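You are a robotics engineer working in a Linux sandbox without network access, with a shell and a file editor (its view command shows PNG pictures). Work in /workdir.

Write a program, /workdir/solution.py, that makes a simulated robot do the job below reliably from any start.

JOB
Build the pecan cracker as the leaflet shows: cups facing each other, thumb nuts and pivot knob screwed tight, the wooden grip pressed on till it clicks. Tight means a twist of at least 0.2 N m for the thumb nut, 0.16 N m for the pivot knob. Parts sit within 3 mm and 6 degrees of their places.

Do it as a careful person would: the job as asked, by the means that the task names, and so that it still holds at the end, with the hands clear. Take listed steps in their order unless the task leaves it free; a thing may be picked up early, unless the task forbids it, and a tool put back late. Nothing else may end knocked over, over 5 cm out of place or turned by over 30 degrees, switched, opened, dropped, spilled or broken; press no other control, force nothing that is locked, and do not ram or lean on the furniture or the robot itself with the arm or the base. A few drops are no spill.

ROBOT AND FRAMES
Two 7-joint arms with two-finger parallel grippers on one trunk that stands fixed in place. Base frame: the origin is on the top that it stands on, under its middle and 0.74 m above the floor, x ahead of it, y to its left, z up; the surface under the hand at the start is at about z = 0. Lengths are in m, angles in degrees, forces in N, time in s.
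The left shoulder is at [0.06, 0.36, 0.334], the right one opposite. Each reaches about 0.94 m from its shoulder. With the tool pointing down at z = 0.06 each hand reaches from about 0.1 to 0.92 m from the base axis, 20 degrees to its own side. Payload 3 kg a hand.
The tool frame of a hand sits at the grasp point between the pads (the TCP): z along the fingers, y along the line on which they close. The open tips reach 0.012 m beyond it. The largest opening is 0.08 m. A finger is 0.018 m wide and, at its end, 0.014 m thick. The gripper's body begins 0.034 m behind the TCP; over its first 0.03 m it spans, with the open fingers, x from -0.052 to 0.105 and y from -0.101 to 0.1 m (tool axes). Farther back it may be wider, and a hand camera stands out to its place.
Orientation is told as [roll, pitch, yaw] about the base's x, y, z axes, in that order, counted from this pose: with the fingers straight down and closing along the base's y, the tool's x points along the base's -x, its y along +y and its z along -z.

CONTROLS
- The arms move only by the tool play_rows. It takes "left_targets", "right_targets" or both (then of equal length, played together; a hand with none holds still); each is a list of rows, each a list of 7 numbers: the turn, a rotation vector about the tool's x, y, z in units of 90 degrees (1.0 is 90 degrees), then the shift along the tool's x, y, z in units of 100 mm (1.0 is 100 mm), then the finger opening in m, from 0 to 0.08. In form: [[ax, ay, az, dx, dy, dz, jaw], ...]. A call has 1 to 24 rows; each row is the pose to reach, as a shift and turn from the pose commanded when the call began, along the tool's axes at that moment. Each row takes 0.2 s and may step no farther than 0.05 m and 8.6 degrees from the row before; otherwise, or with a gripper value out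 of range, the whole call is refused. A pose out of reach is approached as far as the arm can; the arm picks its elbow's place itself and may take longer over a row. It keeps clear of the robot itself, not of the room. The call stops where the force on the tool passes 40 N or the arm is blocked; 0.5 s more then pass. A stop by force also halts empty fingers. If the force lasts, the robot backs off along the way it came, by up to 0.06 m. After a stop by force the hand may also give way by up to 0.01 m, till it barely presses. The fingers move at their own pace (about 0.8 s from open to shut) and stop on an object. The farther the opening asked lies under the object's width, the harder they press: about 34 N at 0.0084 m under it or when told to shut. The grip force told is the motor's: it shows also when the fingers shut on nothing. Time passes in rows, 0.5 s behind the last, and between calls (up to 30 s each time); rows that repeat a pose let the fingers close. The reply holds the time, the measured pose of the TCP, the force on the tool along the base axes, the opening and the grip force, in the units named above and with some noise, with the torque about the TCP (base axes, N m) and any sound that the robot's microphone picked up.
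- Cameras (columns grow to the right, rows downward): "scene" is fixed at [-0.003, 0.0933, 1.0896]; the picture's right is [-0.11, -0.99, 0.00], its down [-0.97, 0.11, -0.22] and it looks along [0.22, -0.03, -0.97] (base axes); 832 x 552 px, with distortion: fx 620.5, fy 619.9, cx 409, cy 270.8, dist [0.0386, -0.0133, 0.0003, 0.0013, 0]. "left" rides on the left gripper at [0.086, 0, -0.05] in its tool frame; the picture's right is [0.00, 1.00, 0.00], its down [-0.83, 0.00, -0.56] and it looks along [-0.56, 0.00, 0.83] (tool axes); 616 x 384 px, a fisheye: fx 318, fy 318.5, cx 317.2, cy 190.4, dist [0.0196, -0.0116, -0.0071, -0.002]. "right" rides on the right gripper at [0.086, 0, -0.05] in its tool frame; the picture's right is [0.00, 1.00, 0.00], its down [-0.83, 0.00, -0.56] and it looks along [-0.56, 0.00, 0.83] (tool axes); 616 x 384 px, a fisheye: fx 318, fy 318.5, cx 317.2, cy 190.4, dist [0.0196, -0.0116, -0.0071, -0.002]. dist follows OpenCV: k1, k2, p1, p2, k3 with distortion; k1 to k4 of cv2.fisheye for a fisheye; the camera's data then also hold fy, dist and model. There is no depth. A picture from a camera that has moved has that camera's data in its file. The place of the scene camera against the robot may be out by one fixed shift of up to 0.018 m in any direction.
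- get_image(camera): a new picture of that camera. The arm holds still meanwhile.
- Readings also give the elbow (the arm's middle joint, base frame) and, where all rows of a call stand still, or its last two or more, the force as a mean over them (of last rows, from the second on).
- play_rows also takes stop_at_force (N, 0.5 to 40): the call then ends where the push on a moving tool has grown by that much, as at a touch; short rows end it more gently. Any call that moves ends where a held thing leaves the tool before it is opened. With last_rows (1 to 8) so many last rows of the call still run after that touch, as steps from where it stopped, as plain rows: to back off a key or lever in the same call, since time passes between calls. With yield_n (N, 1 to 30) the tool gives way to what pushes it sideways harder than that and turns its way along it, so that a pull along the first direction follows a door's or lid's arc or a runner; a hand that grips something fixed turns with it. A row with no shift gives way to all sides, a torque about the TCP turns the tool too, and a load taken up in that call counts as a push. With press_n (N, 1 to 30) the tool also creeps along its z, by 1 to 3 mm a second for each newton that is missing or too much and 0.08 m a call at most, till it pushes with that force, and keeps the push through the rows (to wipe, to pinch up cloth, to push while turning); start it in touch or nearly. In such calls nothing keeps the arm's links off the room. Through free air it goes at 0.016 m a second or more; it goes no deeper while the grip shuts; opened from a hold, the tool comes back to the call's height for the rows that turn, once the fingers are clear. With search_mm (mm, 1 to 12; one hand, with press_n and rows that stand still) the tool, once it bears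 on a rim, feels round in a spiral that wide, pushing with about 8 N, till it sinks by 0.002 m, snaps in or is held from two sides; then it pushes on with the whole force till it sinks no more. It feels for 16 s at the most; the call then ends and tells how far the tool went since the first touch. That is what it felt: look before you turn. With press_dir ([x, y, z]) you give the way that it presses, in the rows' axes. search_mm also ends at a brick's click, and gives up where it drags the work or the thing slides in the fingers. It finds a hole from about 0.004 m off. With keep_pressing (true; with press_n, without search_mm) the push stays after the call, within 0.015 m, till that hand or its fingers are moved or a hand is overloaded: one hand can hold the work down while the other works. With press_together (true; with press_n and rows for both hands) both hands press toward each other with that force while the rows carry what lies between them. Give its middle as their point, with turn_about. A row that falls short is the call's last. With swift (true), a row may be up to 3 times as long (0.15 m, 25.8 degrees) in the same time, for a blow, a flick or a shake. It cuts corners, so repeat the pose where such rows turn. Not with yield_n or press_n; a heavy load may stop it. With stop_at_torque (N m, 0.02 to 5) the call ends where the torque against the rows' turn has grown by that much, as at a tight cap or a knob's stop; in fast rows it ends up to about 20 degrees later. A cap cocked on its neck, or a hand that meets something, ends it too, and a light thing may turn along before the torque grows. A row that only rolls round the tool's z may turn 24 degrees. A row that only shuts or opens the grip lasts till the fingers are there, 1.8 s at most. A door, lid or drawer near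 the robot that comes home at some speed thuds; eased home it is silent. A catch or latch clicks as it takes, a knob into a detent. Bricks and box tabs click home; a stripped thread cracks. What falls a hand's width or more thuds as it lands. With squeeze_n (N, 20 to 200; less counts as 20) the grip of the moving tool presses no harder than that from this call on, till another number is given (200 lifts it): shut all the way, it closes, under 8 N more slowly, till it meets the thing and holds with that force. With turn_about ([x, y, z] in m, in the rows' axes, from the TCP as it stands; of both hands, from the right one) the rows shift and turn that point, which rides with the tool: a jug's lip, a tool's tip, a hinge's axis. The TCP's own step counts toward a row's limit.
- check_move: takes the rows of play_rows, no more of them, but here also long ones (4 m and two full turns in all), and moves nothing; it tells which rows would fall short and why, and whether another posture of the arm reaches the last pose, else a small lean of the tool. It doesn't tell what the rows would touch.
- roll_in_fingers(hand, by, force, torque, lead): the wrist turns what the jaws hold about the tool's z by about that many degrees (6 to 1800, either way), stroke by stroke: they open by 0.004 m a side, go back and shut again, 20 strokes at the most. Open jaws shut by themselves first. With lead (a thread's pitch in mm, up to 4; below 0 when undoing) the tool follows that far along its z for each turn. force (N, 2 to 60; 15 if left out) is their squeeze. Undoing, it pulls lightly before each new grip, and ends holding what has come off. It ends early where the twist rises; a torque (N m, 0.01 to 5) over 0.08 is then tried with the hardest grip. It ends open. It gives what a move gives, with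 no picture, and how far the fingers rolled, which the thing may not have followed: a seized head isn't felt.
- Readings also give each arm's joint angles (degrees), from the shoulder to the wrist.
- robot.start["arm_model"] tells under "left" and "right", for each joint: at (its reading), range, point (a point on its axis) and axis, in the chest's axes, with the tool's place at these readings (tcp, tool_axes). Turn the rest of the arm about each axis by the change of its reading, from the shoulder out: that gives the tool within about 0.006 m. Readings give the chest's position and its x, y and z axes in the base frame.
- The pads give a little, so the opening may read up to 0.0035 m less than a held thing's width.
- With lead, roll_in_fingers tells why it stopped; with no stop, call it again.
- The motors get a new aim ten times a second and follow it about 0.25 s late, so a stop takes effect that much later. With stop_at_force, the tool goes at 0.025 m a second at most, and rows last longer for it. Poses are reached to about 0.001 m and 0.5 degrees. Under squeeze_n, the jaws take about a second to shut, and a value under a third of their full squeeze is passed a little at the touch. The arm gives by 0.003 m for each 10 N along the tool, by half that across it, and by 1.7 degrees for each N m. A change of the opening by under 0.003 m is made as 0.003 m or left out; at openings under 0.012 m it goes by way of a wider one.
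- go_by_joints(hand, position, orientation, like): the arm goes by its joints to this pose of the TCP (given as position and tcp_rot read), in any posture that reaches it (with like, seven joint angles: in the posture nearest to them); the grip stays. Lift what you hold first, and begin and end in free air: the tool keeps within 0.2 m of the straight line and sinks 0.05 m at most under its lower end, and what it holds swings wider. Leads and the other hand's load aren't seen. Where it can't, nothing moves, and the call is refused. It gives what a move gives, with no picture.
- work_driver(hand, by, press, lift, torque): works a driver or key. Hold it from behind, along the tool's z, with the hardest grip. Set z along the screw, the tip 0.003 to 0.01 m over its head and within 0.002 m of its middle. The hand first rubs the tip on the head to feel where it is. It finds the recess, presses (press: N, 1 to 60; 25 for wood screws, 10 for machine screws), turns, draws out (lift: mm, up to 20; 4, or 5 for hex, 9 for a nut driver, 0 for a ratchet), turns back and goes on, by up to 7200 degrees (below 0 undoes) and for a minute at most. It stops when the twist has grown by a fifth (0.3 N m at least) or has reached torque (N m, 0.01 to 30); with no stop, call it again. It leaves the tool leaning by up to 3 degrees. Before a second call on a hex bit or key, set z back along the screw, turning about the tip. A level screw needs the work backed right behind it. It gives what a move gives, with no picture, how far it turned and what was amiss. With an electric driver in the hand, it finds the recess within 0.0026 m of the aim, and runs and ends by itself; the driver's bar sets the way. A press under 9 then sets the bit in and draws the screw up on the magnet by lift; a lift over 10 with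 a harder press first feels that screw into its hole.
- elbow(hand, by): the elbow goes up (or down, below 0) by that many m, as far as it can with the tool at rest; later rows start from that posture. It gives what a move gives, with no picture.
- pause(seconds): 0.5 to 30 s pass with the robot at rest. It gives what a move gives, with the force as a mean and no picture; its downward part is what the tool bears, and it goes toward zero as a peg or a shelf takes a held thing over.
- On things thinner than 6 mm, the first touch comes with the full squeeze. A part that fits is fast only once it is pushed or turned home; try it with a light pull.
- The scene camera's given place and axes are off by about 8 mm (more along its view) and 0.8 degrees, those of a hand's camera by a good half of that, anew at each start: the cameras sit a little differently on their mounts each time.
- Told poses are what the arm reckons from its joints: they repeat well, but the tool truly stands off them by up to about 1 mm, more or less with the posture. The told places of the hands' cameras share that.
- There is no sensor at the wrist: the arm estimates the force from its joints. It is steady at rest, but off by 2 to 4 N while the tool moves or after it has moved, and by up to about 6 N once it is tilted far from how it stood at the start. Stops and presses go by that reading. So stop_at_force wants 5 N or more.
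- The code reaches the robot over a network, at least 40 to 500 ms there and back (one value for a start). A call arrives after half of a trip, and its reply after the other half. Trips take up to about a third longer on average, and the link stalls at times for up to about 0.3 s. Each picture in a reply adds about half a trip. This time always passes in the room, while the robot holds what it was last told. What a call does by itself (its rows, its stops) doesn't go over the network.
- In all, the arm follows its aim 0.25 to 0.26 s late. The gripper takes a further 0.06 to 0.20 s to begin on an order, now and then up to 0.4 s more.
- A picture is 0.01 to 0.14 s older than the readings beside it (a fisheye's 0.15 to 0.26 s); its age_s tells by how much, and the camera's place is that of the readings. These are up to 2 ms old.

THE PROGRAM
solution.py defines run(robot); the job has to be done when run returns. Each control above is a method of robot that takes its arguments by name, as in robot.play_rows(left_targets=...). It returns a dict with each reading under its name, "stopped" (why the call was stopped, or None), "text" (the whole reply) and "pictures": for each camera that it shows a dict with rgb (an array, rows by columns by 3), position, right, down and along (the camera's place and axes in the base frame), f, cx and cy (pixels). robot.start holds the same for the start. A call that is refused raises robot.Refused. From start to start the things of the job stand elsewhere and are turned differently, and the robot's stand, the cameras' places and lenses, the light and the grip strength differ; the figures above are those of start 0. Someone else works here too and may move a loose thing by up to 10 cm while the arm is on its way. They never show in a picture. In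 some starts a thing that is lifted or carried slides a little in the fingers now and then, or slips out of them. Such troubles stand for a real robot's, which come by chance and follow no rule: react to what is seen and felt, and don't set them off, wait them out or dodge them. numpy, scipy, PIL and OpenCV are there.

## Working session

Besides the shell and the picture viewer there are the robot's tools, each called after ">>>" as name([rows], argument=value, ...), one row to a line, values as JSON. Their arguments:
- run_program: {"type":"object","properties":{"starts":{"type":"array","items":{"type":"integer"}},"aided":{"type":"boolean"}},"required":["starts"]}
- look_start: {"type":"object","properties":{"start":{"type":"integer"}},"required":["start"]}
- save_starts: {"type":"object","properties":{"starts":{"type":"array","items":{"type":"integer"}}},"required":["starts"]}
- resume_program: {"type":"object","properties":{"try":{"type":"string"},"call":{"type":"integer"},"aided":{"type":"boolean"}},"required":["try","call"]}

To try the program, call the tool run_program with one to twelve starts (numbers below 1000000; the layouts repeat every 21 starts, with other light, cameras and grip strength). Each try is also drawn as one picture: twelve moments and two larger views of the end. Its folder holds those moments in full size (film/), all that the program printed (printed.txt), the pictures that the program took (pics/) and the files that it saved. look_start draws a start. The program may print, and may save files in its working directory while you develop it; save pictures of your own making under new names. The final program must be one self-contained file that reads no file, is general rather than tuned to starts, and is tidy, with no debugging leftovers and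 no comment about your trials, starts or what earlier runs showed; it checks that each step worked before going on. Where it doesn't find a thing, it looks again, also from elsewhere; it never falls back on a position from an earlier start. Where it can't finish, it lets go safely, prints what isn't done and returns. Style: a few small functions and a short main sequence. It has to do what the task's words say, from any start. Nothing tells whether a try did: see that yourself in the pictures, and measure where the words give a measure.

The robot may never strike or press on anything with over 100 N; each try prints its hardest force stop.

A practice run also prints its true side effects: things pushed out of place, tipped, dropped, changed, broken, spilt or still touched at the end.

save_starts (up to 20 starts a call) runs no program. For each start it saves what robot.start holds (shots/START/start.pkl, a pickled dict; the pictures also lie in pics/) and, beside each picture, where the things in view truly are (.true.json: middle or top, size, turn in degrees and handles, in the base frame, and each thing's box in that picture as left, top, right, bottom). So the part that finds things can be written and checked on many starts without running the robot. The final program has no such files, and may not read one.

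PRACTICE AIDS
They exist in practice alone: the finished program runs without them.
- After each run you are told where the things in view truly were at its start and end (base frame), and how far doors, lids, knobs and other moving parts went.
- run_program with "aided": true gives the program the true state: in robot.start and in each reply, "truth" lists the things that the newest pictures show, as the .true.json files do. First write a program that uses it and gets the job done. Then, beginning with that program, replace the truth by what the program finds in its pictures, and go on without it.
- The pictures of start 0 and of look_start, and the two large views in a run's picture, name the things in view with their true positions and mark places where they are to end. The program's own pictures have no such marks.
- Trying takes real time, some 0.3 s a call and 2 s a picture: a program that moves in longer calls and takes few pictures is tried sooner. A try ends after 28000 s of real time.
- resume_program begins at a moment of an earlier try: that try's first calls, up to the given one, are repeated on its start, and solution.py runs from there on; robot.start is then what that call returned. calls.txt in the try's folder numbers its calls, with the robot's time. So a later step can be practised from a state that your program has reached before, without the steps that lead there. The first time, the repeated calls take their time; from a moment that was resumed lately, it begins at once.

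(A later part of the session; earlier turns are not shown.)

```bash
cd /workdir && cat src/d_arms.py src/e_room.py
```

```text
# ---------------------------------------------------------------- the arms

def hand_boxes(opening):
    """The middles and half sizes of the boxes that make up a hand, in its own frame."""
    w = opening / 2
    spans = [(-20, 20, -103, 103, -60, -34), (-28, 28, -103, 103, -107, -55), (-54, -28, -17, 17, -81, -42),
             (72, 113, -16, 16, -84, -47), (25, 85, -16, 16, -100, -68), (-48, 48, -92, 92, -145, -105)]
    for s in (-1, 1):
        spans += [(-9, 9, s * w, s * (w + 14), -6, 12), (-10, 10, s * w, s * (w + 20), -15, -6),
                  (-10.5, 10.5, s * w, s * (w + 26), -34, -15)]
    spans = np.reshape(spans, (-1, 3, 2)) * MM
    return spans.mean(2), abs(spans[..., 1] - spans[..., 0]) / 2


def gap_to_boxes(tools, boxes, balls):
    """For each tool pose, how far the boxes stay from the balls (x, y, z, radius)."""
    gaps = np.full(len(tools), 0.1)
    for i, tool in enumerate(tools):
        local = (balls[:, :3] - tool[:3, 3]) @ tool[:3, :3]
        near = norm(local - (0, 0, -0.06), axis=1) - balls[:, 3] < 0.2
        if near.any():
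            beyond = abs(local[near, None] - boxes[0]) - boxes[1]
            outside = norm(np.maximum(beyond, 0), axis=2) + np.minimum(beyond.max(2), 0)
            gaps[i] = (outside.min(1) - balls[near, 3]).min()
    return gaps


def lowest(tools, boxes):
    rise = tools[:, 2, :3]
    return tools[:, 2, 3] + (rise @ boxes[0].T - abs(rise) @ boxes[1].T).min(1)


def as_balls(points, radius=0):
    return np.c_[points, np.full(len(points), radius)]


def stand():
    """Balls that cover the arms' feet and the pole between them."""
    solids = [lathe(0, 0, (0, 100), (50, 100), (90, 80)), box(-25, 0, 190, 50, 88, 112)]
    for y in (-360, 360):
        solids += [box(19, y, 226, 190, 0, 18, 45), rod(60, y, 116, 100, 400),
                   np.stack([level(rectangle(19, y, 216, 170, 60), 18), level(rectangle(35, y, 166, 116, 55), 140)])]
    pole = as_balls(np.linspace((-0.01, 0, 0.11), (-0.17, 0, 0.9), 50), 0.02)
    return np.vstack([as_balls(skin(solids, 10 * MM), 2 * MM), pole])


class Arm:
    """One arm with its gripper and camera."""

    def __init__(self, robot, side):
        self.robot, self.side, self.sign = robot, side, 1 if side == 'left' else -1
        model, chest = robot.start['arm_model'][side], np.array(robot.start['chest position'])
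        self.zero, self.limits = np.array(model['at']), np.array(model['range']).T
        self.pivots, self.axes = model['point'] + chest, unit(np.array(model['axis']))
        self.home = pose(model['tcp'] + chest, Rotation.from_matrix(np.array(model['tool_axes']).T).as_matrix())
        self.shape = self.link_balls()
        self.mount, self.opening, self.load, self.held = np.eye(4), 80, None, None
        rest = hand_pose((0.42, 0.5 * self.sign, 0.42))
        self.rest = self.solve(rest[None], np.array(self.seeds(rest)[:1], float))[0][0]
        self.read(robot.start)

    def link_balls(self):
        """Balls along the links: the joint that carries each, its place and its radius."""
        shoulder, _, upper, elbow, wrist, _, flange = self.pivots
        axes, hub = self.axes, flange + 0.107 * -self.home[:3, 2]
        chains = [(1, shoulder - 0.07 * axes[1], shoulder + 0.07 * axes[1], 0.062), (2, shoulder, upper, 0.065),
                  (3, elbow - 0.06 * axes[3], elbow + 0.06 * axes[3], 0.062), (4, elbow, wrist, 0.07),
                  (4, wrist - 0.075 * axes[5], wrist + 0.075 * axes[5], 0.057),
                  (5, hub + 0.04 * self.home[:3, 2], hub - 0.04 * self.home[:3, 2], 0.052)]
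        return np.array([(joint, *point, radius) for joint, a, b, radius in chains
                         for point in np.linspace(a, b, 2 + int(norm(b - a) / 0.045))])

    def frames(self, q):
        """How each link has moved since the start, for each row of joint angles."""
        T = np.tile(np.eye(4), (len(q), 7, 1, 1))
        turns = np.radians(q - self.zero)[..., None] * self.axes
        T[..., :3, :3] = Rotation.from_rotvec(turns.reshape(-1, 3)).as_matrix().reshape(-1, 7, 3, 3)
        T[..., :3, 3] = self.pivots - (T[..., :3, :3] @ self.pivots[..., None])[..., 0]
        for joint in range(1, 7):
            T[:, joint] = T[:, joint - 1] @ T[:, joint]
        return T

    def tools(self, q):
        return self.frames(q)[:, 6] @ self.home

    def balls(self, q):
        T = self.frames(q)[:, self.shape[:, 0].astype(int)]
        middles = (T[..., :3, :3] @ self.shape[:, 1:4, None])[..., 0] + T[..., :3, 3]
        return np.concatenate([middles, 0 * middles[..., :1] + self.shape[:, 4:]], -1)

    def link_gaps(self, q, obstacles):
        """For each posture, how far the links from the elbow on stay from the obstacles, the table and the shoulder."""
        tall, joints, gaps = obstacles[obstacles[:, 2] > 0.04], self.shape[:, 0], []
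        for balls in self.balls(q):
            others, links = np.vstack([tall, balls[joints == 1] + (0, 0, 0, 0.02)]), balls[joints > 2]
            nearest = np.minimum((cdist(links[:, :3], others[:, :3]) - others[:, 3]).min(1), links[:, 2] - 0.04)
            gaps.append((nearest - links[:, 3]).min())
        return np.array(gaps)

    def solve(self, goals, q):
        """Joint angles near q for each goal, and whether they reach it well within the joints' ranges."""
        low, high = self.limits + ((5,), (-5,))
        for step in range(25):
            T = self.frames(q)
            tools = T[:, 6] @ self.home
            twist = Rotation.from_matrix(goals[:, :3, :3] @ tools[:, :3, :3].transpose(0, 2, 1)).as_rotvec()
            error = np.c_[goals[:, :3, 3] - tools[:, :3, 3], 0.3 * twist]
            axes = (T[..., :3, :3] @ self.axes[..., None])[..., 0]
            pivots = (T[..., :3, :3] @ self.pivots[..., None])[..., 0] + T[..., :3, 3]
            J = np.concatenate([np.cross(axes, tools[:, None, :3, 3] - pivots), 0.3 * axes], 2)
            J[:, :6] *= np.where((q[:, :6] <= low[:6]) | (q[:, :6] >= high[:6]), 0.1, 1)[..., None]
            change = J @ np.linalg.solve(J.transpose(0, 2, 1) @ J + 1e-4 * np.eye(6), error[..., None])
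            change = np.degrees(change[..., 0])
            if step == 0:
                change = np.outer(np.degrees((twist * axes[:, 6]).sum(1)), np.arange(7) == 6)
            q = q + change * np.minimum(1, (25 if step else 180) / (abs(change).max(1, keepdims=True) + 1e-9))
            q[:, :6] = np.clip(q[:, :6], low[:6], high[:6])
        q[:, 6] = (q[:, 6] - self.limits[0, 6]) % 360 + self.limits[0, 6]
        return q, (norm(error, axis=1) < 0.5 * MM) & (q[:, 6] > low[6]) & (q[:, 6] < high[6])

    def seeds(self, goal):
        x, y, _ = goal[:3, 3] - 0.2 * goal[:3, 2] - self.pivots[0]
        bearing = np.degrees(np.arctan2(y, x)) * self.axes[0, 2]
        return [(bearing - swing, 25, swing, 120, roll, 60, -45)
                for swing, roll in ((0, 0), (40, 0), (-40, 0), (80, 0), (-80, 0), (0, 90), (0, -90))]

    def strain(self, q):
        """Grows as a posture gets awkward or nears the end of a joint's range."""
        room = np.minimum(q - self.limits[0], self.limits[1] - q)
        return (np.exp(-(room - 5) / 8).sum(-1) + (q[..., 2] / 120) ** 2 + (q[..., 4] / 120) ** 2
                + np.exp(-(q[..., 3] - 35) / 10))

    def read(self, reply):
        get = lambda name: np.array(reply[f'{self.side}_{name}'])
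        self.tool = pose(get('position')) @ turn('xyz', get('tcp_rot')) @ DOWN
        self.q, self.width = get('joint angles'), get('width') / MM
        self.force, self.twist = get('contact_force'), -get('wrist_torque') @ self.tool[:3, 2]
        return reply

    def call(self, control, **arguments):
        try:
            return self.read(getattr(self.robot, control)(**arguments))
        except self.robot.Refused as refusal:
            raise Trouble(f'{control} was refused: {refusal}') from None

    def rows(self, goal, step):
        """Rows along the straight way to the goal, at most step mm apart."""
        way = inv(self.tool) @ goal
        twist = Rotation.from_matrix(way[:3, :3]).as_rotvec(degrees=True)
        count = np.clip(np.ceil(max(norm(way[:3, 3]) / MM / step, norm(twist) / 7)), 1, 24)
        return [[*(t * twist / 90).tolist(), *(t * way[:3, 3] * 10).tolist(), self.opening * MM]
                for t in np.arange(1, count + 1) / count]

    def play(self, rows, **options):
        return self.call('play_rows', **{f'{self.side}_targets': rows}, **options)

    def slide(self, goal, step=20, **options):
        """Goes straight to the goal, and returns whether nothing stopped it."""
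        return not self.play(self.rows(goal, step), **options)['stopped']

    def move(self, goal, within=2, step=20, **options):
        """Goes straight to the goal, and corrects until it is within so many mm."""
        for _ in range(4):
            reply = self.play(self.rows(goal, step), **options)
            if reply['stopped']:
                raise Trouble('the hand met something')
            miss = norm(self.tool[:3, 3] - goal[:3, 3]) / MM
            if miss < within or 'out of reach' in reply['text']:
                break
        if miss > 2:
            raise Trouble('the hand does not reach there')

    def jaws(self, opening):
        self.opening = float(np.clip(opening, 0, 80))
        self.play(self.rows(self.tool, 1))

    def roll(self, degrees, step=23, **options):
        """Turns the hand about its fingers, clockwise if positive, and returns whether nothing stopped it."""
        turns = np.linspace(0, degrees, 2 + int(abs(degrees) / step))[1:]
        return not self.play([[0, 0, a / 90, 0, 0, 0, self.opening * MM] for a in turns], **options)['stopped']

    def swing(self, q):
        """Goes to the posture by the joints; where that is refused, the tool follows the same path in rows."""
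        path = self.tools(np.linspace(self.q, q, 2 + int(abs(q - self.q).max() / 20)))
        orientation = Rotation.from_matrix((path[-1] @ DOWN)[:3, :3]).as_euler('xyz', degrees=True)
        try:
            reply = self.read(self.robot.go_by_joints(hand=self.side, position=path[-1, :3, 3].tolist(),
                                                      orientation=orientation.tolist(), like=q.tolist()))
        except self.robot.Refused:
            for goal in path[1:]:
                self.move(goal)
        else:
            if reply['stopped']:
                raise Trouble('the arm was stopped')

    def gaps(self, q, obstacles):
        """For each posture, how far the hand and its load stay from the obstacles and the table."""
        tools = self.tools(q)
        bodies = [(tools, hand_boxes(self.width))]
        if self.load:
            points = self.load.model.points
            bodies.append((tools @ self.held @ pose(self.load.model.middle), (np.zeros((1, 3)), np.ptp(points, 0)[None] / 2)))
        return np.min([np.minimum(gap_to_boxes(*body, obstacles), lowest(*body)) for body in bodies], 0)

    def look(self):
        self.call('pause', seconds=0.5)
        return View(self.robot.get_image(camera=self.side)['pictures'][self.side], self)
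# ---------------------------------------------------------------- getting about

@dataclass
class Way:
    """A tool pose with an opening (mm), and the posture q from which an arm goes straight down to it."""
    arm: Arm
    goal: np.ndarray
    opening: float = 80
    cost: float = 0
    hold: object = None
    q: np.ndarray = None

    def is_like(self, other):
        off = inv(self.goal) @ other.goal
        return self.arm is other.arm and norm(off[:3, 3]) < 0.02 and angle(off) < 25


def cheapest(ways):
    return sorted(ways, key=lambda way: way.cost)


class Room:
    """The robot and what it knows of the things round it."""

    def __init__(self, robot):
        self.arms, self.stand, self.parts = [Arm(robot, side) for side in ('left', 'right')], stand(), kit()
        self.base = Thing('base', base_model(), 'green', ONE_WAY)
        self.leaflet = Thing('leaflet', leaflet_model(), 'white', ONE_WAY)
        self.skins = {thing: skin(thing.model.solids, (16 if thing is self.leaflet else 6) * MM)
                      for thing in (self.base, self.leaflet, *self.parts)}
        self.tried = []

    def other(self, arm):
        return self.arms[arm is self.arms[0]]

    def part(self, name):
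        return next(part for part in self.parts if part.name == name)

    def seat(self, part):
        return self.base.pose @ part.seat

    def target(self, part):
        """The seat, shifted as far as the part's guide stands off its own."""
        seat = self.seat(part)
        if part.guide:
            guide = self.part(part.guide)
            seat[:2, 3] = (guide.pose @ inv(guide.seat) @ part.seat)[:2, 3]
        return seat

    def fitted(self):
        return [part for part in self.parts if part.fitted]

    def set_base(self, T):
        for part in self.fitted():
            part.pose = T @ inv(self.base.pose) @ part.pose
        self.base.pose = T

    def gap_round(self, part):
        """How many mm a part lies from the nearest other thing."""
        return min(cdist(apply(part.pose, self.skins[part]), apply(thing.pose, points)).min()
                   for thing, points in self.skins.items() if thing is not part and thing.pose is not None) / MM

    def obstacles(self, arm, skip=None, parked=False):
        """Balls for everything that this arm has to keep off; the other arm as it stands, or parked."""
        other = self.other(arm)
        q = (other.rest if parked else other.q)[None]
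        hand = as_balls(apply(other.tools(q)[0], np.outer(np.linspace(0, -0.1, 3), UP)), 0.11)
        things = [as_balls(apply(thing.pose, points), 6 * MM * (thing is self.leaflet))
                  for thing, points in self.skins.items()
                  if thing.pose is not None and thing not in (skip, arm.load, other.load)]
        return np.vstack([self.stand, other.balls(q)[0], hand, *things])

    def feasible(self, wishes, rise, margin, skip=None):
        """Those of an arm's ways that are open from rise mm above, with their postures, the best first."""
        arm = wishes[0].arm
        obstacles, free = self.obstacles(arm, skip, parked=True), []
        for way in wishes:
            boxes, gap = hand_boxes(way.opening), 100
            for height in np.linspace(0, rise, 1 + int(rise / 25)):
                if gap > margin:
                    gap = min(gap, gap_to_boxes([shift(z=height) @ way.goal], boxes, obstacles)[0] / MM)
            if gap > margin and lowest(way.goal[None], boxes) > 0.5 * MM:
                free.append(replace(way, cost=way.cost + 3 * np.exp((margin - gap) / 2)))
        if not free:
            return []
        seeds = np.array([arm.seeds(way.goal) for way in free], float)
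        which = np.repeat(np.arange(len(free)), seeds.shape[1])
        goals = np.array([way.goal for way in free])[which]
        low, reached = arm.solve(goals, seeds.reshape(-1, 7))
        high, reached_high = arm.solve(shift(z=rise) @ goals, low)
        strain = np.maximum(arm.strain(low), arm.strain(high))
        best = {}
        for i in sorted(np.flatnonzero(reached & reached_high & (abs(high - low).max(1) < 30)), key=strain.__getitem__):
            way = free[which[i]]
            if which[i] not in best or way.cost + strain[i] < best[which[i]].cost - 0.2:
                gap = arm.link_gaps(np.array([low[i], high[i]]), obstacles).min() / MM
                cost = way.cost + strain[i] + 2.5 * (np.exp((12 - gap) / 10) + sum(map(way.is_like, self.tried)))
                if gap > 5 and (which[i] not in best or cost < best[which[i]].cost):
                    best[which[i]] = replace(way, q=high[i], cost=cost)
        return cheapest(best.values())

    def is_clear(self, arm, a, b, obstacles):
        """Whether the arm can swing from posture a to b without coming near anything."""
        q = np.linspace(a, b, 3 + int(abs(b - a).max() / 4))
        points = arm.tools(q)[:, :3, 3]
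        straight = np.linspace(points[0], points[-1], 30)
        if cdist(points, straight).min(1).max() > 0.17 or points[:, 2].min() < points[[0, -1], 2].min() - 0.04:
            return False
        gaps = np.minimum(arm.gaps(q, obstacles), arm.link_gaps(q, obstacles) + 0.005)
        ends = gaps[[0, -1]].min()
        return gaps.min() >= min(0.02, ends - 0.2 * abs(ends))

    def routes(self, arm, q):
        """Lists of postures that lead to q: the direct one, then higher and wider ones."""
        ends = np.array([arm.q, q])
        yield [q]
        for height in (0.2, 0.33):
            tools = arm.tools(ends)
            tools[:, 2, 3] = np.maximum(tools[:, 2, 3], height)
            raised, reached = arm.solve(tools, ends)
            first, last = np.where(reached[:, None], raised, ends)
            yield from ([first, q], [last, q], [first, last, q])
            for share in (0.5, 0, 1):
                hub = np.r_[(first[0] + first[2] + last[0] + last[2]) / 2, -10, 0, 135, 0, 55,
                            first[6] + share * (last[6] - first[6])]
                yield from ([hub, q], [first, hub, q], [hub, last, q], [first, hub, last, q])

    def travel(self, arm, q):
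        obstacles = self.obstacles(arm)
        for route in self.routes(arm, q):
            if all(self.is_clear(arm, a, b, obstacles) for a, b in zip([arm.q] + route, route)):
                for posture in route:
                    if abs(posture - arm.q).max() > 0.5:
                        arm.swing(posture)
                return
        raise Trouble('there is no free way for the arm')

    def park(self, arm):
        if abs(arm.q - arm.rest).max() > 10:
            self.travel(arm, arm.rest)

    def go(self, ways):
        """Takes the first of the ways that is open, and returns it."""
        trouble = Trouble('the place is out of reach')
        for _ in range(5):
            if not ways:
                break
            way = ways[0]
            self.park(self.other(way.arm))
            self.tried.append(way)
            try:
                self.travel(way.arm, way.q)
                return way
            except Trouble as error:
                trouble, ways = error, [other for other in ways if not way.is_like(other)]
        raise trouble

    def look_from(self, arm, goals):
        """A picture from one of the goals, in a list that is empty if none can be reached."""
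        try:
            self.go(self.feasible([Way(arm, goal, cost=k) for k, goal in enumerate(goals)], 0, 15))
        except Trouble:
            return []
        return [arm.look()]
```

```bash
cd /workdir && cat src/f_find.py src/g_handle.py src/h_pick.py
```

```text
# ---------------------------------------------------------------- finding things

LOOKOUTS = [(0.46, 0.14, 0, 34), (0.25, 0.14, -20, 34), (0.14, 0.13, -55, 45), (0.29, 0.38, 0, 42),
            (0.22, 0.56, 40, 40), (0.48, 0.45, 0, 34)]
PLATE = Thing('plate', Model([box(0, 0, 279.6, 139.7, 22, 27)], spacing=4 * MM), 'green', TWO_WAYS)


def find_base(room):
    """Finds the base and the leaflet from high above."""
    views = []
    for count, (x, y) in enumerate(((0.44, 0.15), (0.44, -0.1), (0.35, -0.3), (0.35, 0.3))):
        views += room.look_from(room.arms[y < -0.2], [hand_pose((x, y, 0.36), 0, 22)])
        if count == 0 or not views:
            continue
        best = {}
        for thing in (room.base, room.leaflet):
            guesses = proposals(thing, thing.lying, views, 3)
            best[thing] = max((fit(thing, T, nearest(views, thing, T, 1), (6, 6, 5), (0, 0, 2), room.fitted())
                               for T in guesses[:1] + [guesses[0] @ turn('z', 180)] * (thing is room.base)),
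                              key=lambda found: found[1])
        if min(support for _, support in best.values()) > 0.4:
            room.set_base(shift(z=-best[room.base][0][2, 3] / MM) @ best[room.base][0])
            room.leaflet.pose = shift(z=-best[room.leaflet][0][2, 3] / MM) @ best[room.leaflet][0]
            return
    raise Trouble('the base or the leaflet is not to be seen')


def base_views(room, arm):
    """Pictures of the base from four sides."""
    views = []
    for k, quarter in enumerate((-90, 0, 90, 180)):
        point = apply(room.base.pose, (0.04 * (-1) ** (k // 2), 0, 0.14))
        x, y, _ = point - arm.pivots[0]
        yaw = np.degrees(np.arctan2(y, x)) - arm.sign * quarter
        views += room.look_from(arm, [hand_pose(point + step, yaw) for step in
                                      ((0, 0, 0), (-0.03, 0, 0.03), (0.04, 0, 0.03), (0, -0.06 * arm.sign, 0.02))])
    return views


def table_views(room, arm, lookouts=LOOKOUTS, height=0.22):
    return [view for x, y, yaw, tilt in lookouts
            for view in room.look_from(arm, [hand_pose((x, arm.sign * y, height), arm.sign * yaw, tilt)])]


def calibrate(room, arm, views):
    """Fits the base's pose and the camera's mount to the views; returns the support."""
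    spread = np.r_[spread_of((10, 10, 0), (0, 0, 3)), spread_of(8, 1)]
    for thing, pictures, reaches in ((PLATE, [view.stencil('green') for view in views], (30, 24, 16, 12, 8, 5, 3)),
                                     (room.base, views, (5, 4, 3, 2, 2))):
        x, support = align(thing, pictures, lambda view, x: inv(view.camera @ nudge(x[6:])) @ room.base.pose @ nudge(x),
                           spread, reaches=reaches, search=False)
        room.base.pose, arm.mount = room.base.pose @ nudge(x), arm.mount @ nudge(x[6:])
    return support


def spot(room, part, views):
    """Looks for the part in the views, away from where other parts are known to be."""
    taken = [other.middle() for other in room.parts if other is not part and other.pose is not None]
    for merit, T in sightings(part, views, [room.base] + room.fitted()):
        if merit > 0.5 and all(norm((apply(T, part.model.middle) - point)[:2]) > 0.015 for point in taken):
            part.pose = T
            return True
    return False


def survey(room):
    """Calibrates both cameras and finds what lies on the table."""
    for arm in room.arms:
        arm.move(shift(-40, 0, 70) @ arm.tool)
    find_base(room)
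    views = []
    for arm in room.arms:
        for attempt in range(3):
            close, wide = base_views(room, arm), table_views(room, arm)
            if len(close) > 2 and calibrate(room, arm, close + wide) > 0.5:
                break
            arm.mount = np.eye(4)
            find_base(room)
        else:
            raise Trouble('a camera could not be calibrated')
        views += wide
    room.leaflet.pose = fit(room.leaflet, room.leaflet.pose, views, (5, 5, 0), (0, 0, 1))[0]
    for part in room.parts:
        spot(room, part, views)


def seek(room, part, point):
    """Looks for a part from more and more places, first over the point."""
    part.pose, views = None, []
    places = [(arm, (x, y, yaw, tilt), height) for height in (0.2, 0.3) for arm in room.arms
              for x, y, yaw, tilt in LOOKOUTS]
    places.sort(key=lambda p: norm((p[1][0] - 0.04, p[0].sign * p[1][1]) - point[:2]) + 10 * p[2])
    for count, (arm, lookout, height) in enumerate(places):
        views += table_views(room, arm, [lookout], height)
        if count in (0, 1, 3, 7, 11, 23) and views and spot(room, part, views):
            return
    raise Trouble('it is nowhere to be seen')


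def check_base(room, views):
    """Fits the base anew, since it may have been pushed."""
    for mm, degrees in ((1.5, 0.7), (8, 4)):
        T, support = fit(room.base, room.base.pose, views, (mm, mm, 0.7), (0.05, 0.05, degrees), room.fitted())
        if support > 0.4:
            return room.set_base(T)
    raise Trouble('the base is not where it was')
# ---------------------------------------------------------------- planning grasps

HOVER = 65


@dataclass
class Hold:
    """A way to take a part: the tool's pose in the part's frame, and the jaws' width on it."""
    tool: np.ndarray
    width: float
    cost: float = 0


def pinch_pose(x, y, tips, yaw, tilt):
    """The tool's pose with the lowest corners of the fingers at the height tips (all in mm)."""
    height = tips + 12 * np.cos(np.radians(tilt)) + 9 * abs(np.sin(np.radians(tilt)))
    return hand_pose(np.array([x, y, height]) * MM, yaw, tilt)


def fitting_holds(part):
    """The holds with which a part can go straight to its seat."""
    if part.lies_on_side():
        return [Hold(inv(part.lying) @ pinch_pose(*part.pinch, yaw, tilt), part.width)
                for yaw, tilt in ((0, 45), (0, 30), (180, -20), (180, -10))]
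    return [Hold(pinch_pose(*part.pinch, yaw, 0), part.width) for yaw in part.yaws]


def rough_holds(part):
    """The holds that do for moving a part to a better place, the surest first."""
    points = apply(part.lying, skin(part.model.solids, 1.5 * MM)) / MM
    middle, holds = points.mean(0), []
    heights = {2, 2 if part.lies_on_side() else max(2, points[:, 2].max() - 12)}
    for yaw, tips in itertools.product(range(0, 360, 15), heights):
        R = turn('z', yaw)[:2, :2]
        x, y = ((points[points[:, 2] > tips + 2] - middle)[:, :2] @ R).T
        for along in np.arange(-72, 73, 8):
            halves = [y[abs(x - along + side) < 4] for side in (-4, 4)]
            if min(map(len, halves)) < 10:
                continue
            low, high = np.array([(half.min(), half.max()) for half in halves]).T
            width, across = high.max() - low.min(), (high.max() + low.min()) / 2
            slant = (np.ptp(low) + np.ptp(high)) / 16
            if width < 76 and slant < 0.7:
                cost = 8 * slant + np.hypot(along, across) / 15 + 3 * (width < 12) + 2 * (width > 66)
                holds += [Hold(inv(part.lying) @ pinch_pose(*middle[:2] + R @ (along, across), tips, yaw, tilt), width,
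                               cost + abs(tilt) / 30) for tilt in (0, 15, 30, 45, -15)]
    return sorted(holds, key=lambda hold: hold.cost)


def pick_ways(room, arm, part, holds):
    return room.feasible([Way(arm, part.pose @ hold.tool, min(hold.width + slack, 80), hold.cost + cost, hold)
                          for hold in holds for slack, cost in ((18, 0), (9, 1))], HOVER, 1.5)


def screwing_pose(room, part, yaw):
    return hand_pose(apply(room.seat(part), (0, 0, 0.015)), yaw)


def open_yaws(room, arm, part):
    """For every fifth degree of yaw, whether the open hand has room round the part's seat."""
    tools = [screwing_pose(room, part, yaw) for yaw in range(0, 360, 5)]
    return gap_to_boxes(tools, hand_boxes(part.width + 16), room.obstacles(arm, part, parked=True)) > MM


def free_turn(arm, yaws, tool, q, sense=1):
    """How many degrees the hand can roll within the open yaws and its last joint's range."""
    turns = np.arange(0, abs(arm.limits[int(sense > 0), 6] - q[6]) - 10, 5)
    free = yaws[np.rint((heading(tool @ DOWN) - sense * turns) / 5).astype(int) % 72]
    return 5 * max(0, int(np.cumprod(free).sum()) - 1)


def seat_ways(room, arm, part, hold, margin=1):
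    ways = room.feasible([Way(arm, room.seat(part) @ other @ hold.tool, hold.width + 7, 0, other)
                          for other in part.turns], part.entry + 30, margin, skip=part)
    if part.pitch and ways:
        yaws = open_yaws(room, arm, part)
        for way in ways:
            way.cost += 200 / (20 + free_turn(arm, yaws, way.goal, way.q))
    return cheapest(ways)


def direct_ways(room, part):
    """The ways to take the part from which the same hand can fit it, the best first."""
    found = []
    for arm, hold in itertools.product(room.arms, fitting_holds(part)):
        seats = seat_ways(room, arm, part, hold)
        if seats:
            found += pick_ways(room, arm, part, [Hold(other @ hold.tool, hold.width, seats[0].cost)
                                                 for other in (ONE_WAY if part.lies_on_side() else part.turns)])
    return cheapest(found)


def regrip_ways(room, part):
    """The ways to take hold of a part that stands on the base."""
    holds = ([Hold(pinch_pose(0, 0, 16, 0, 0), part.width)] if part.clicks else fitting_holds(part))
    holds = [Hold(other @ hold.tool, hold.width) for hold in holds for other in part.turns]
    return cheapest([way for arm in room.arms for way in pick_ways(room, arm, part, holds)])


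def rough_ways(room, part):
    holds, found = rough_holds(part), []
    for k in range(0, len(holds), 30):
        found += [way for arm in room.arms for way in pick_ways(room, arm, part, holds[k:k + 30])]
        if sum(way.cost < holds[k].cost + 3 for way in found) > 3:
            break
    return cheapest(found)
# ---------------------------------------------------------------- handling parts

TOUCH = 8       # N
EASY = 3.5      # the cost of a way that needs no better one


def refind(room, part, views, mm, degrees, merit):
    """Fits a part that stands where it was last seen, or nearly."""
    others = [room.base] + room.fitted()
    T, _ = fit(part, part.pose, views, (mm, mm, 0.5), (0, 0, degrees), others)
    if merit_of(part, T, views[-1:], others) < merit:
        raise Trouble('it is not where it was')
    part.pose = T


def pick(room, part, ways):
    """Takes the part by the first way that is open, and returns the arm that has it."""
    way = room.go(ways)
    arm, hold = way.arm, way.hold
    arm.jaws(way.opening)
    views = [arm.look()]
    refind(room, part, views, 4, 5, 0.4)
    arm.move(shift(z=HOVER - 8) @ part.pose @ hold.tool, step=4, stop_at_force=TOUCH)
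    arm.move(part.pose @ hold.tool, step=4, stop_at_force=TOUCH)
    refind(room, part, views + [arm.look()], 1.5, 1.5, 0.3)
    arm.move(part.pose @ hold.tool, 0.7, stop_at_force=TOUCH)
    arm.jaws(0)
    if not -4.5 < arm.width - hold.width < 3:
        raise Trouble('the fingers did not close on it')
    held = inv(arm.tool) @ part.pose
    arm.load, arm.held = part, shift(y=-apply(held, hold.tool[:3, 3])[1] / MM) @ held
    arm.held = inv(arm.tool) @ fit(part, arm.tool @ arm.held, [arm.look()], (0.3, 0.5, 0.2), (0.2, 0.2, 1),
                                   frame=arm.tool)[0]
    return arm


def lift(arm, mm):
    if not arm.slide(shift(z=mm) @ arm.tool):
        raise Trouble('it slipped out of the fingers' if arm.width < 3 else 'it is stuck')


def check_hold(arm, view):
    """Finds how the load sits in the fingers, in which it may have slid."""
    part, expected = arm.load, arm.tool @ arm.held
    if arm.width < 3:
        raise Trouble('it slipped out of the fingers')
    _, before = fit(part, expected, [view], (0.15, 0.15, 0.15), (0.2, 0.2, 0.2), frame=arm.tool)
    T, support = fit(part, expected, [view], (3, 0.4, 3), (0.5, 6, 0.7), frame=arm.tool)
    if support > before + 0.08:
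        arm.held = inv(arm.tool) @ T
    if max(support, before) < 0.35:
        raise Trouble('it sits askew in the fingers')


def let_go(arm, rise, slack=7):
    part, arm.load = arm.load, None
    if part:
        part.pose = arm.tool @ arm.held
    if arm.opening == 0:
        arm.jaws(arm.width + slack + 1)
    arm.move(shift(z=rise) @ arm.tool, step=8)


def spare_places(room, part, near):
    """Free points of the table that are easy to reach, the nearest first."""
    points = np.array([(x, y, 0) for x in np.arange(0.2, 0.56, 0.04) for y in np.arange(-0.48, 0.49, 0.04)])
    taken = np.vstack([room.stand[room.stand[:, 2] < 0.15, :3]]
                      + [apply(thing.pose, skin) for thing, skin in room.skins.items()
                         if thing is not part and thing.pose is not None])
    gaps = cdist(points[:, :2], taken[:, :2]).min(1) - norm(part.model.points - part.model.middle, axis=1).max()
    cost = norm(points - near, axis=1) + 6 * np.maximum(0.06 - gaps, 0)
    return points[np.argsort(cost)[:12]]


def spare_ways(room, arm):
    """Ways to put the load down where it can be taken better."""
    part, spots = arm.load, []
    lying = turn('z', heading(part.pose @ inv(part.lying))) @ part.lying
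    for rank, point in enumerate(spare_places(room, part, part.middle())):
        for yaw in range(0, 360, 45):
            T = turn('z', yaw) @ lying
            T = pose(point - apply(T, part.model.middle) * (1, 1, 0)) @ T
            spots.append(Way(arm, T @ inv(arm.held), arm.width + 10, rank / 4 + min(yaw, 360 - yaw) / 180, T))
    found, was = [], part.pose
    for way in room.feasible(spots, HOVER, 8):
        part.pose, arm.load = way.hold, None
        if room.gap_round(part) > 8:
            found.append(replace(way, cost=way.cost + min([20] + [later.cost for later in direct_ways(room, part)])))
            if sum(other.cost < way.cost + EASY for other in found) > 2 or len(found) > 40:
                break
    part.pose, arm.load = was, part
    return cheapest(found)


def set_aside(room, arm):
    way = room.go(spare_ways(room, arm))
    check_hold(arm, arm.look())
    goal = way.hold @ inv(arm.held)
    arm.move(shift(z=30) @ goal)
    arm.slide(shift(z=-2) @ goal, 2, stop_at_force=TOUCH)
    part = arm.load
    let_go(arm, HOVER, 10)
    part.pose = way.hold


def fetch(room, part):
    """Takes the part so that it can be fitted, if need be by way of another place on the table."""
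    ways = direct_ways(room, part)
    if not ways or ways[0].cost > EASY + 1:
        rough = rough_ways(room, part)
        if not ways or rough and rough[0].cost + EASY - 1 < ways[0].cost:
            arm = pick(room, part, rough)
            lift(arm, HOVER)
            set_aside(room, arm)
            ways = direct_ways(room, part)
    arm = pick(room, part, ways)
    lift(arm, HOVER)
    return arm
```

```bash
cd /workdir && cat src/i_fit.py src/j_main.py; cat dev/spy.py; cat dev/sum.sh dev/lg.sh
```

```text
# ---------------------------------------------------------------- fitting parts

def aim(room, arm):
    """Brings the load just over its guide, and returns the tool's pose for the seat."""
    part = arm.load
    way = room.go(seat_ways(room, arm, part, Hold(inv(arm.held), arm.width), -1))
    views = []
    for height in (4, 2):
        views.append(arm.look())
        check_hold(arm, views[-1])
        check_base(room, views)
        goal = room.target(part) @ way.hold @ inv(arm.held)
        arm.move(shift(z=part.entry + height) @ goal, 0.5, step=3, stop_at_force=TOUCH)
    return goal


def height_over(arm, goal):
    return (arm.tool[2, 3] - goal[2, 3]) / MM


def lower(arm, goal, below, step, force):
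    """Goes down to so many mm below the goal, or until the push has grown by the force."""
    return arm.play(arm.rows(shift(z=-height_over(arm, goal) - below) @ arm.tool, step), stop_at_force=force)


def insert(arm, goal, short):
    """Lowers the load until it stands less than so many mm short; feels for the way in where it is stopped."""
    for _ in range(3):
        lower(arm, goal, 2, 1 if arm.load.pitch else 2, TOUCH)
        if arm.width < 3:
            raise Trouble('it slipped out of the fingers')
        if height_over(arm, goal) < short:
            return
        arm.play(arm.rows(arm.tool, 1), press_n=8, search_mm=3, press_dir=(-arm.tool[2, :3]).tolist())
    raise Trouble('it does not go in')


def settle(arm, mm):
    """Rubs the load to and fro under a light push, so that it drops in all round."""
    arm.play([[0, 0, 0, x * mm / 100, y * mm / 100, 0, 0] for x, y in ((1, 0), (-1, 0), (0, 1), (0, -1), (0, 0))
              for _ in range(4)], press_n=6)


def press_on(arm, goal):
    """Pushes the load home, harder each time, until it clicks; returns whether it did."""
    return any('heard' in lower(arm, goal, force / 3, 1, force)['text'] for force in (10, 16, 24, 34))


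def centre(room, arm):
    """Shifts the seated load along the base to its very place."""
    part = arm.load
    goal = min((room.seat(part) @ other @ inv(arm.held) for other in part.turns), key=lambda T: angle(inv(T) @ arm.tool))
    goal = goal if part.turns is not ANY_WAY else pose((room.seat(part) - arm.tool @ arm.held)[:3, 3]) @ arm.tool
    arm.slide(shift(z=height_over(arm, goal)) @ goal, 1, stop_at_force=TOUCH)
    return goal


def screw(room, arm, goal):
    """Turns the load down its thread, stroke by stroke, until the fingers slip on it and it proves tight."""
    part, needed = arm.load, 360 * height_over(arm, goal) / arm.load.pitch
    yaws = open_yaws(room, arm, part)
    back, ahead = (free_turn(arm, yaws, arm.tool, arm.q, sense) for sense in (-1, 1))
    if back + ahead < 60:
        raise Trouble('there is no room to turn it')
    first = heading(arm.tool @ DOWN) + back

    def rewind(to=0):
        arm.jaws(part.width + 6)
        arm.roll(to + 20 - (first + 20 - heading(arm.tool @ DOWN)) % 360)
        arm.move(screwing_pose(room, part, first - to), 1.2, stop_at_force=15)

    def stroke(degrees):
        rewind()
        arm.jaws(0)
        if abs(arm.width - part.width) > 4.5 or not arm.roll(degrees):
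            raise Trouble('it does not turn on its thread')

    arm.roll(ahead, press_n=4)
    arm.load, part.pose = None, room.seat(part)
    for turned in range(2 * ahead + back, int(needed) + 1500, back + ahead):
        stroke(back + ahead)
        if turned > needed + (-600 if arm.twist > 0.2 else 300):
            stroke(40)
            rewind(15)
            reply = arm.call('roll_in_fingers', hand=arm.side, by=45, force=60, torque=0.25, lead=part.pitch)
            if 'torque asked for' in reply['text']:
                return
    raise Trouble('it does not get tight')


def close_views(room, part):
    """Two pictures of a part on the base, from different sides."""
    point, views = apply(room.seat(part), part.model.middle) * (1, 1, 0) + 0.135 * UP, []
    arm = min(room.arms, key=lambda arm: norm(arm.tool[:3, 3] - point))
    yaw = heading(arm.tool @ DOWN)
    for turns in ((0, 20, -20, 40, -40), (80, -80, 110, -110, 150, -150)):
        views += room.look_from(arm, [hand_pose(point, yaw + a) @ shift(x=-25) for a in turns])
    return views


def measure(room, part):
    """Finds how a part sits at its seat, and returns by how many mm and degrees it is off."""
    views, others = close_views(room, part), [room.base] + room.fitted()
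    check_base(room, views)
    found = [fit(part, T, views, mm, degrees, others) for T, mm, degrees in
             ((part.pose, (1, 1, 0.5), (0.3, 0.3, 1)), (part.pose, 3, 4))]
    T, support = max(found[0], (found[1][0], found[1][1] - 0.04), key=lambda item: item[1])
    if support < 0.35:
        raise Trouble('it is not at its seat')
    part.pose = T
    return part.error(T, room.seat(part))


def is_caught(room, part):
    """Whether a part is down in its guide, on its thread or on its pin."""
    off = inv(room.seat(part)) @ part.pose
    x, y, z = (apply(off, part.model.middle) - part.model.middle) / MM
    return np.hypot(x, y) < 16 and off[2, 2] > 0.998 and -3 < z < (part.entry if part.pitch or part.clicks else 2)


def install(room, part):
    """Takes a part from wherever it is to its seat, makes it fast, and checks how it sits."""
    if part.pose is None:
        seek(room, part, room.base.middle())
    again = is_caught(room, part)
    if again:
        arm = pick(room, part, regrip_ways(room, part))
        goal = centre(room, arm)
    else:
        arm = fetch(room, part)
        goal = aim(room, arm)
        insert(arm, goal, part.entry - 0.7 if part.pitch else 10 if part.clicks else 1.5)
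    if part.pitch:
        screw(room, arm, goal)
    elif part.clicks:
        if not press_on(arm, goal) and not again:
            raise Trouble('it does not click')
        centre(room, arm)
    elif part.name == 'shell pan':
        settle(arm, 2)
    let_go(arm, part.entry + 30)
    distance, degrees = measure(room, part)
    if distance > 2.2 or degrees > 3.5:
        raise Trouble(f'it sits {distance:.0f} mm and {degrees:.0f} degrees off')
    part.fitted = True


def true_up(room, part):
    """Sets a fitted part right again if it has shifted."""
    if measure(room, part)[0] > 1.6 and is_caught(room, part):
        arm = pick(room, part, regrip_ways(room, part))
        centre(room, arm)
        let_go(arm, part.entry + 30)
        measure(room, part)
# ---------------------------------------------------------------- the job

def back_off(arm):
    """Raises a low hand; it keeps its load unless that is lost or stuck."""
    def rise():
        return arm.tool[2, 3] > 0.13 or arm.slide(shift(z=140 - arm.tool[2, 3] / MM) @ arm.tool, 4, stop_at_force=12)

    if arm.opening == 0 and (not arm.load or arm.width < 3 or not rise()):
        let_go(arm, 0)
    rise()


def recover(room, part):
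    """Gets the hands free after a trouble, and finds out anew where the part is."""
    for arm in room.arms:
        back_off(arm)
    for arm in room.arms:
        if arm.load:
            set_aside(room, arm)
    point = room.base.middle() if part.pose is None else part.middle()
    if part.pose is not None and part.error(part.pose, room.seat(part))[0] < part.entry + 15:
        try:
            return measure(room, part)
        except Trouble:
            pass
    if not part.fitted:
        seek(room, part, point)


def persist(room, part, step):
    """Tries a step until it works."""
    for attempt in range(7):
        try:
            if attempt:
                recover(room, part)
            step(room, part)
            room.tried = []
            return
        except Trouble as error:
            trouble = Trouble(f'{part.name}: {error}')
            print(trouble)
    raise trouble


def leave(room):
    """Puts down what the hands still hold, and takes them clear of the work."""
    for arm in room.arms:
        try:
            back_off(arm)
            if arm.load:
                set_aside(room, arm)
            room.park(arm)
        except Trouble as trouble:
            print(f'The {arm.side} hand stays where it is: {trouble}.')


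def run(robot):
    room = Room(robot)
    try:
        survey(room)
        for part in room.parts:
            for name in part.needs:
                persist(room, room.part(name), true_up)
            persist(room, part, install)
    except Trouble as trouble:
        print(f'Stopped at {trouble}. Not fitted:', ', '.join(part.name for part in room.parts if not part.fitted))
    leave(room)
import pickle,time,sys,traceback,os
np.set_printoptions(suppress=True,linewidth=200,precision=2)
LOG=open('log.txt','w',buffering=1)
def log(*a): print(*a,file=LOG)
NAMES={'cracker base':'base','shell pan':'shell pan','anvil block':'anvil','ram bar':'ram','keeper plate':'keeper plate','pivot spacer':'spacer','cracker lever':'lever','toggle link':'toggle link','shell guard':'shell guard','thumb nut':'thumb nut','pivot knob':'pivot knob','lever grip':'grip','leaflet':'leaflet'}
G=type('G',(),{})(); G.room=None; G.spy=None; G.pic=0; G.depth=0
def fmt(T): return '%s %s'%((T[:3,3]*1e3).round(1),Rotation.from_matrix(T[:3,:3]).as_euler('xyz',degrees=True).round(1))
class Spy:
    def __init__(s,r,start=None,n=0): s.r=r; s.start=start or r.start; s.Refused=r.Refused; s.last=r.start; s.n=n; s.side='left'; G.spy=s
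    def __getattr__(s,n):
        def f(**k):
            s.n+=1
            try: r=getattr(s.r,n)(**k)
            except s.Refused as e: s.n-=1; log('  REFUSED',s.n,n,str(e)[:300]); raise
            s.last=r
            if n not in('get_image','pause') or k.get('seconds',0)>.5:
                side=s.side=k.get('hand') or ('left' if 'left_targets' in k else 'right' if 'right_targets' in k else s.side)
                L=[l for l in r['text'].splitlines() if not l.startswith(('left_','right_','chest','left joints','right joints','time_s','truth','every row','stops so far'))]
                o={a:b for a,b in k.items() if a not in('left_targets','right_targets','hand','position','orientation','like')}
                rows=k.get(side+'_targets')
                log('    >',s.n,'%.0fs'%r['time_s'],side[0],n,('%dx%s'%(len(rows),(np.array(rows[-1][3:6])*100).round(1)) if rows else ''),o or '','@',(np.array(r[side+'_position'])*1e3).round(1),r[side+'_tcp_rot'],'w%.1f'%(r[side+'_width']*1e3),'F',r[side+'_contact_force'],'T',r[side+'_wrist_torque'][2],(np.array(r[side+'_joint angles']).round().astype(int).tolist() if L or n=='go_by_joints' else ''),' | '.join(L)[:600])
            return r
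        return f
def pack(v,**k):
    L=dict(v.lens); L['png']=cv2.imencode('.jpg',L.pop('rgb'),[cv2.IMWRITE_JPEG_QUALITY,97,cv2.IMWRITE_JPEG_SAMPLING_FACTOR,cv2.IMWRITE_JPEG_SAMPLING_FACTOR_444])[1]
    return dict(lens=L,side=v.arm.side,tool=v.tool,q=v.arm.q,width=v.arm.width,**k)
def things(room): return [room.base,room.leaflet,*room.parts]
def state(room):
    return dict(n=G.spy.n,things=[{k:v for k,v in vars(t).items() if k in('pose','fitted','lying')} for t in things(room)],
        arms=[{**{k:getattr(a,k) for k in('mount','opening','held','tool','q','width')},'load':room.parts.index(a.load) if a.load else None} for a in room.arms])
def restore(room,st):
    for t,d in zip(things(room),st['things']): vars(t).update(d)
    for a,d in zip(room.arms,st['arms']): vars(a).update(d); a.load=None if d['load'] is None else room.parts[d['load']]
os.makedirs('v',exist_ok=True)
_look=Arm.look
def look(self):
    v=_look(self); G.truth=G.spy.last.get('truth') or []; v.n=G.spy.n; log('    look',v.n,self.side)
    pickle.dump(pack(v,state=state(G.room),truth=G.spy.last.get('truth')),open('v/%d.pkl'%v.n,'wb')); return v
Arm.look=look
_init=Room.__init__
def init(self,robot): _init(self,robot); G.room=self
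Room.__init__=init
_fit=fit
def fit(thing,T,views,mm,degrees,others=(),frame=None):
    R,s=_fit(thing,T,views,mm,degrees,others,frame)
    if not G.depth:
        F=pose(apply(T,thing.model.middle)) if frame is None else frame
        log('   fit',thing.name,[v.n for v in views],mm,'-> %.2f'%s,'moved',fmt(inv(F)@R@inv(T)@F))
    return R,s
_merit=merit_of
def merit_of(thing,T,views,others=()):
    m=_merit(thing,T,views,others)
    if not G.depth: log('   merit',thing.name,'%.2f'%m)
    return m
def trace(name,quiet=False,snap=False):
    if name not in globals(): return
    f=globals()[name]
    def g(*a,**k):
        t=time.process_time(); label=name+' '+' '.join(x.name if isinstance(x,Thing) else x.side if isinstance(x,Arm) else '' for x in a).strip()
        if snap: pickle.dump(dict(state(G.room),start={k:v for k,v in G.spy.start.items() if k not in('pictures','truth')}),open('v/state%d.pkl'%G.spy.n,'wb'))
        if not G.depth and not quiet: log('#',G.spy.n,label)
        G.depth+=quiet
        try: r=f(*a,**k)
        except Trouble as e: log('!! TROUBLE in',label,':',e); raise
        finally: G.depth-=quiet
        if quiet and not G.depth:
            if name=='sightings': log('  ',label,[('%.2f'%m,(apply(T,a[0].model.middle)*1e3).round().tolist()) for m,T in r[:4]],'%.1fs'%(time.process_time()-t))
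            else: log('  ',label,len(r),[(w.arm.side[0],round(float(w.cost),1),round(w.opening)) for w in r[:3]],'%.1fs'%(time.process_time()-t))
        if name=='measure':
            part=a[1]; est=apply(part.pose,part.model.middle); ts=[t for t in G.truth if NAMES[t['name']]==part.name]
            log('   MEASURED',part.name,'%.1f mm %.1f deg'%r,fmt(inv(a[0].seat(part))@part.pose),'|',truth_rel(part))
        if name=='calibrate': log('   support %.2f'%r,'mount',fmt(a[1].mount),'base',fmt(a[0].base.pose))
        return r
    globals()[name]=g
for n in 'sightings direct_ways rough_ways spare_ways'.split(): trace(n,quiet=True)
for n in 'install true_up'.split(): trace(n,snap=True)
for n in 'survey find_base calibrate seek pick set_aside aim insert let_go recover check_hold press_on screw measure centre leave'.split(): trace(n)
def truth_rel(part):
    est=part.middle(); ts=[t for t in G.truth if NAMES[t['name']]==part.name]; b=[t for t in G.truth if t['name']=='cracker base']
    if not ts or not b: return ''
    t=min(ts,key=lambda t:norm(t['centre']-est)); B=pose((*b[0]['centre'][:2],0))@turn('z',b[0]['yaw'])
    return 'TRUE %s yaw %.0f tilt %s'%(((apply(inv(B),t['centre'])-apply(part.seat,part.model.middle))*1e3).round(1),(t['yaw']-b[0]['yaw']+180)%360-180,t['tilt'])
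G.truth=[]
_run=run
RESUME=None; MAIN=None
def run(robot):
    t=time.time()
    try:
        if RESUME:
            st=pickle.loads(RESUME); room=Room(Spy(robot,st['start'],st['n'])); restore(room,st); MAIN(room)
        elif MAIN: MAIN(Room(Spy(robot)))
        else: _run(Spy(robot))
    except Exception as e:
        log(traceback.format_exc()); print('EXC',repr(e))
    log('real %.0f s cpu %.0f s'%(time.time()-t,time.process_time()))
    if G.room and G.room.base.pose is not None:
        log('base',fmt(G.room.base.pose))
        for p in G.room.parts:
            if p.fitted: log(p.name,fmt(inv(G.room.seat(p))@p.pose))
#!/bin/bash
# sum.sh run : troubles and oddities
for d in /workdir/runs/$1*; do echo "== $(basename $d) $(grep -h '^real' $d/log.txt)"; grep -h "^# .* install\|^# .* true_up\|MEASURED\|!!\|heard\|limit at\|REFUSED\|left the tool\|Error\|search_mm\|blocked" $d/log.txt | python3 -c "
import sys,re
last=None;n=''
out=[]
for l in sys.stdin:
    if 'REFUSED' in l: continue
    l=l.strip()
    if l.startswith('#'): n=l.split()[1]; continue
    if l.startswith('MEASURED'):
        m=re.search(r'([\d.]+) mm ([\d.]+) deg',l); t=re.search(r'TRUE \[(.*)\] yaw (\S+) tilt (\S+)',l)
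        big=float(m[1])>1.4 or float(m[2])>1.5 or (t and (max(abs(float(x)) for x in t[1].split())>1.6 or float(t[3])>1))
        if not big: continue
    if l.startswith('!!'):
        k=l.split(' : ')[-1]
        if k==last: continue
        last=k
    else: last=None
    if l.startswith('>'): l=re.sub(r'@.*?T -?[\d.]+','',l); l=re.sub(r'\{.*\}','{}',l)
    out.append(n+' '+l[:150])
print(*out[:14],sep=chr(10))
"; done
#!/bin/bash
# lg.sh run [pattern to start from]
f=$(ls -d /workdir/runs/$1* | head -1)/log.txt
sed -n "/${2:-.}/,\$p" $f | grep -v "^    look\|go_by_joints   @" | sed -e 's/stopped in row \([0-9]*\) ([a-z]* hand): the force on the tool changed by as much as was asked; the commanded pose now lies on the row.s line, as far along as the tool got/TOUCH/' -e "s/{'stop_at_force': 8}/sf/" -e 's/play_rows //' -e 's/  */ /g' | sed -e "s/stops so far: [0-9]*, the hardest at [0-9]* N//" | grep -v '^ File\|^ [~^]*$' | cut -c1-${W:-420} | head -${N:-150}
```

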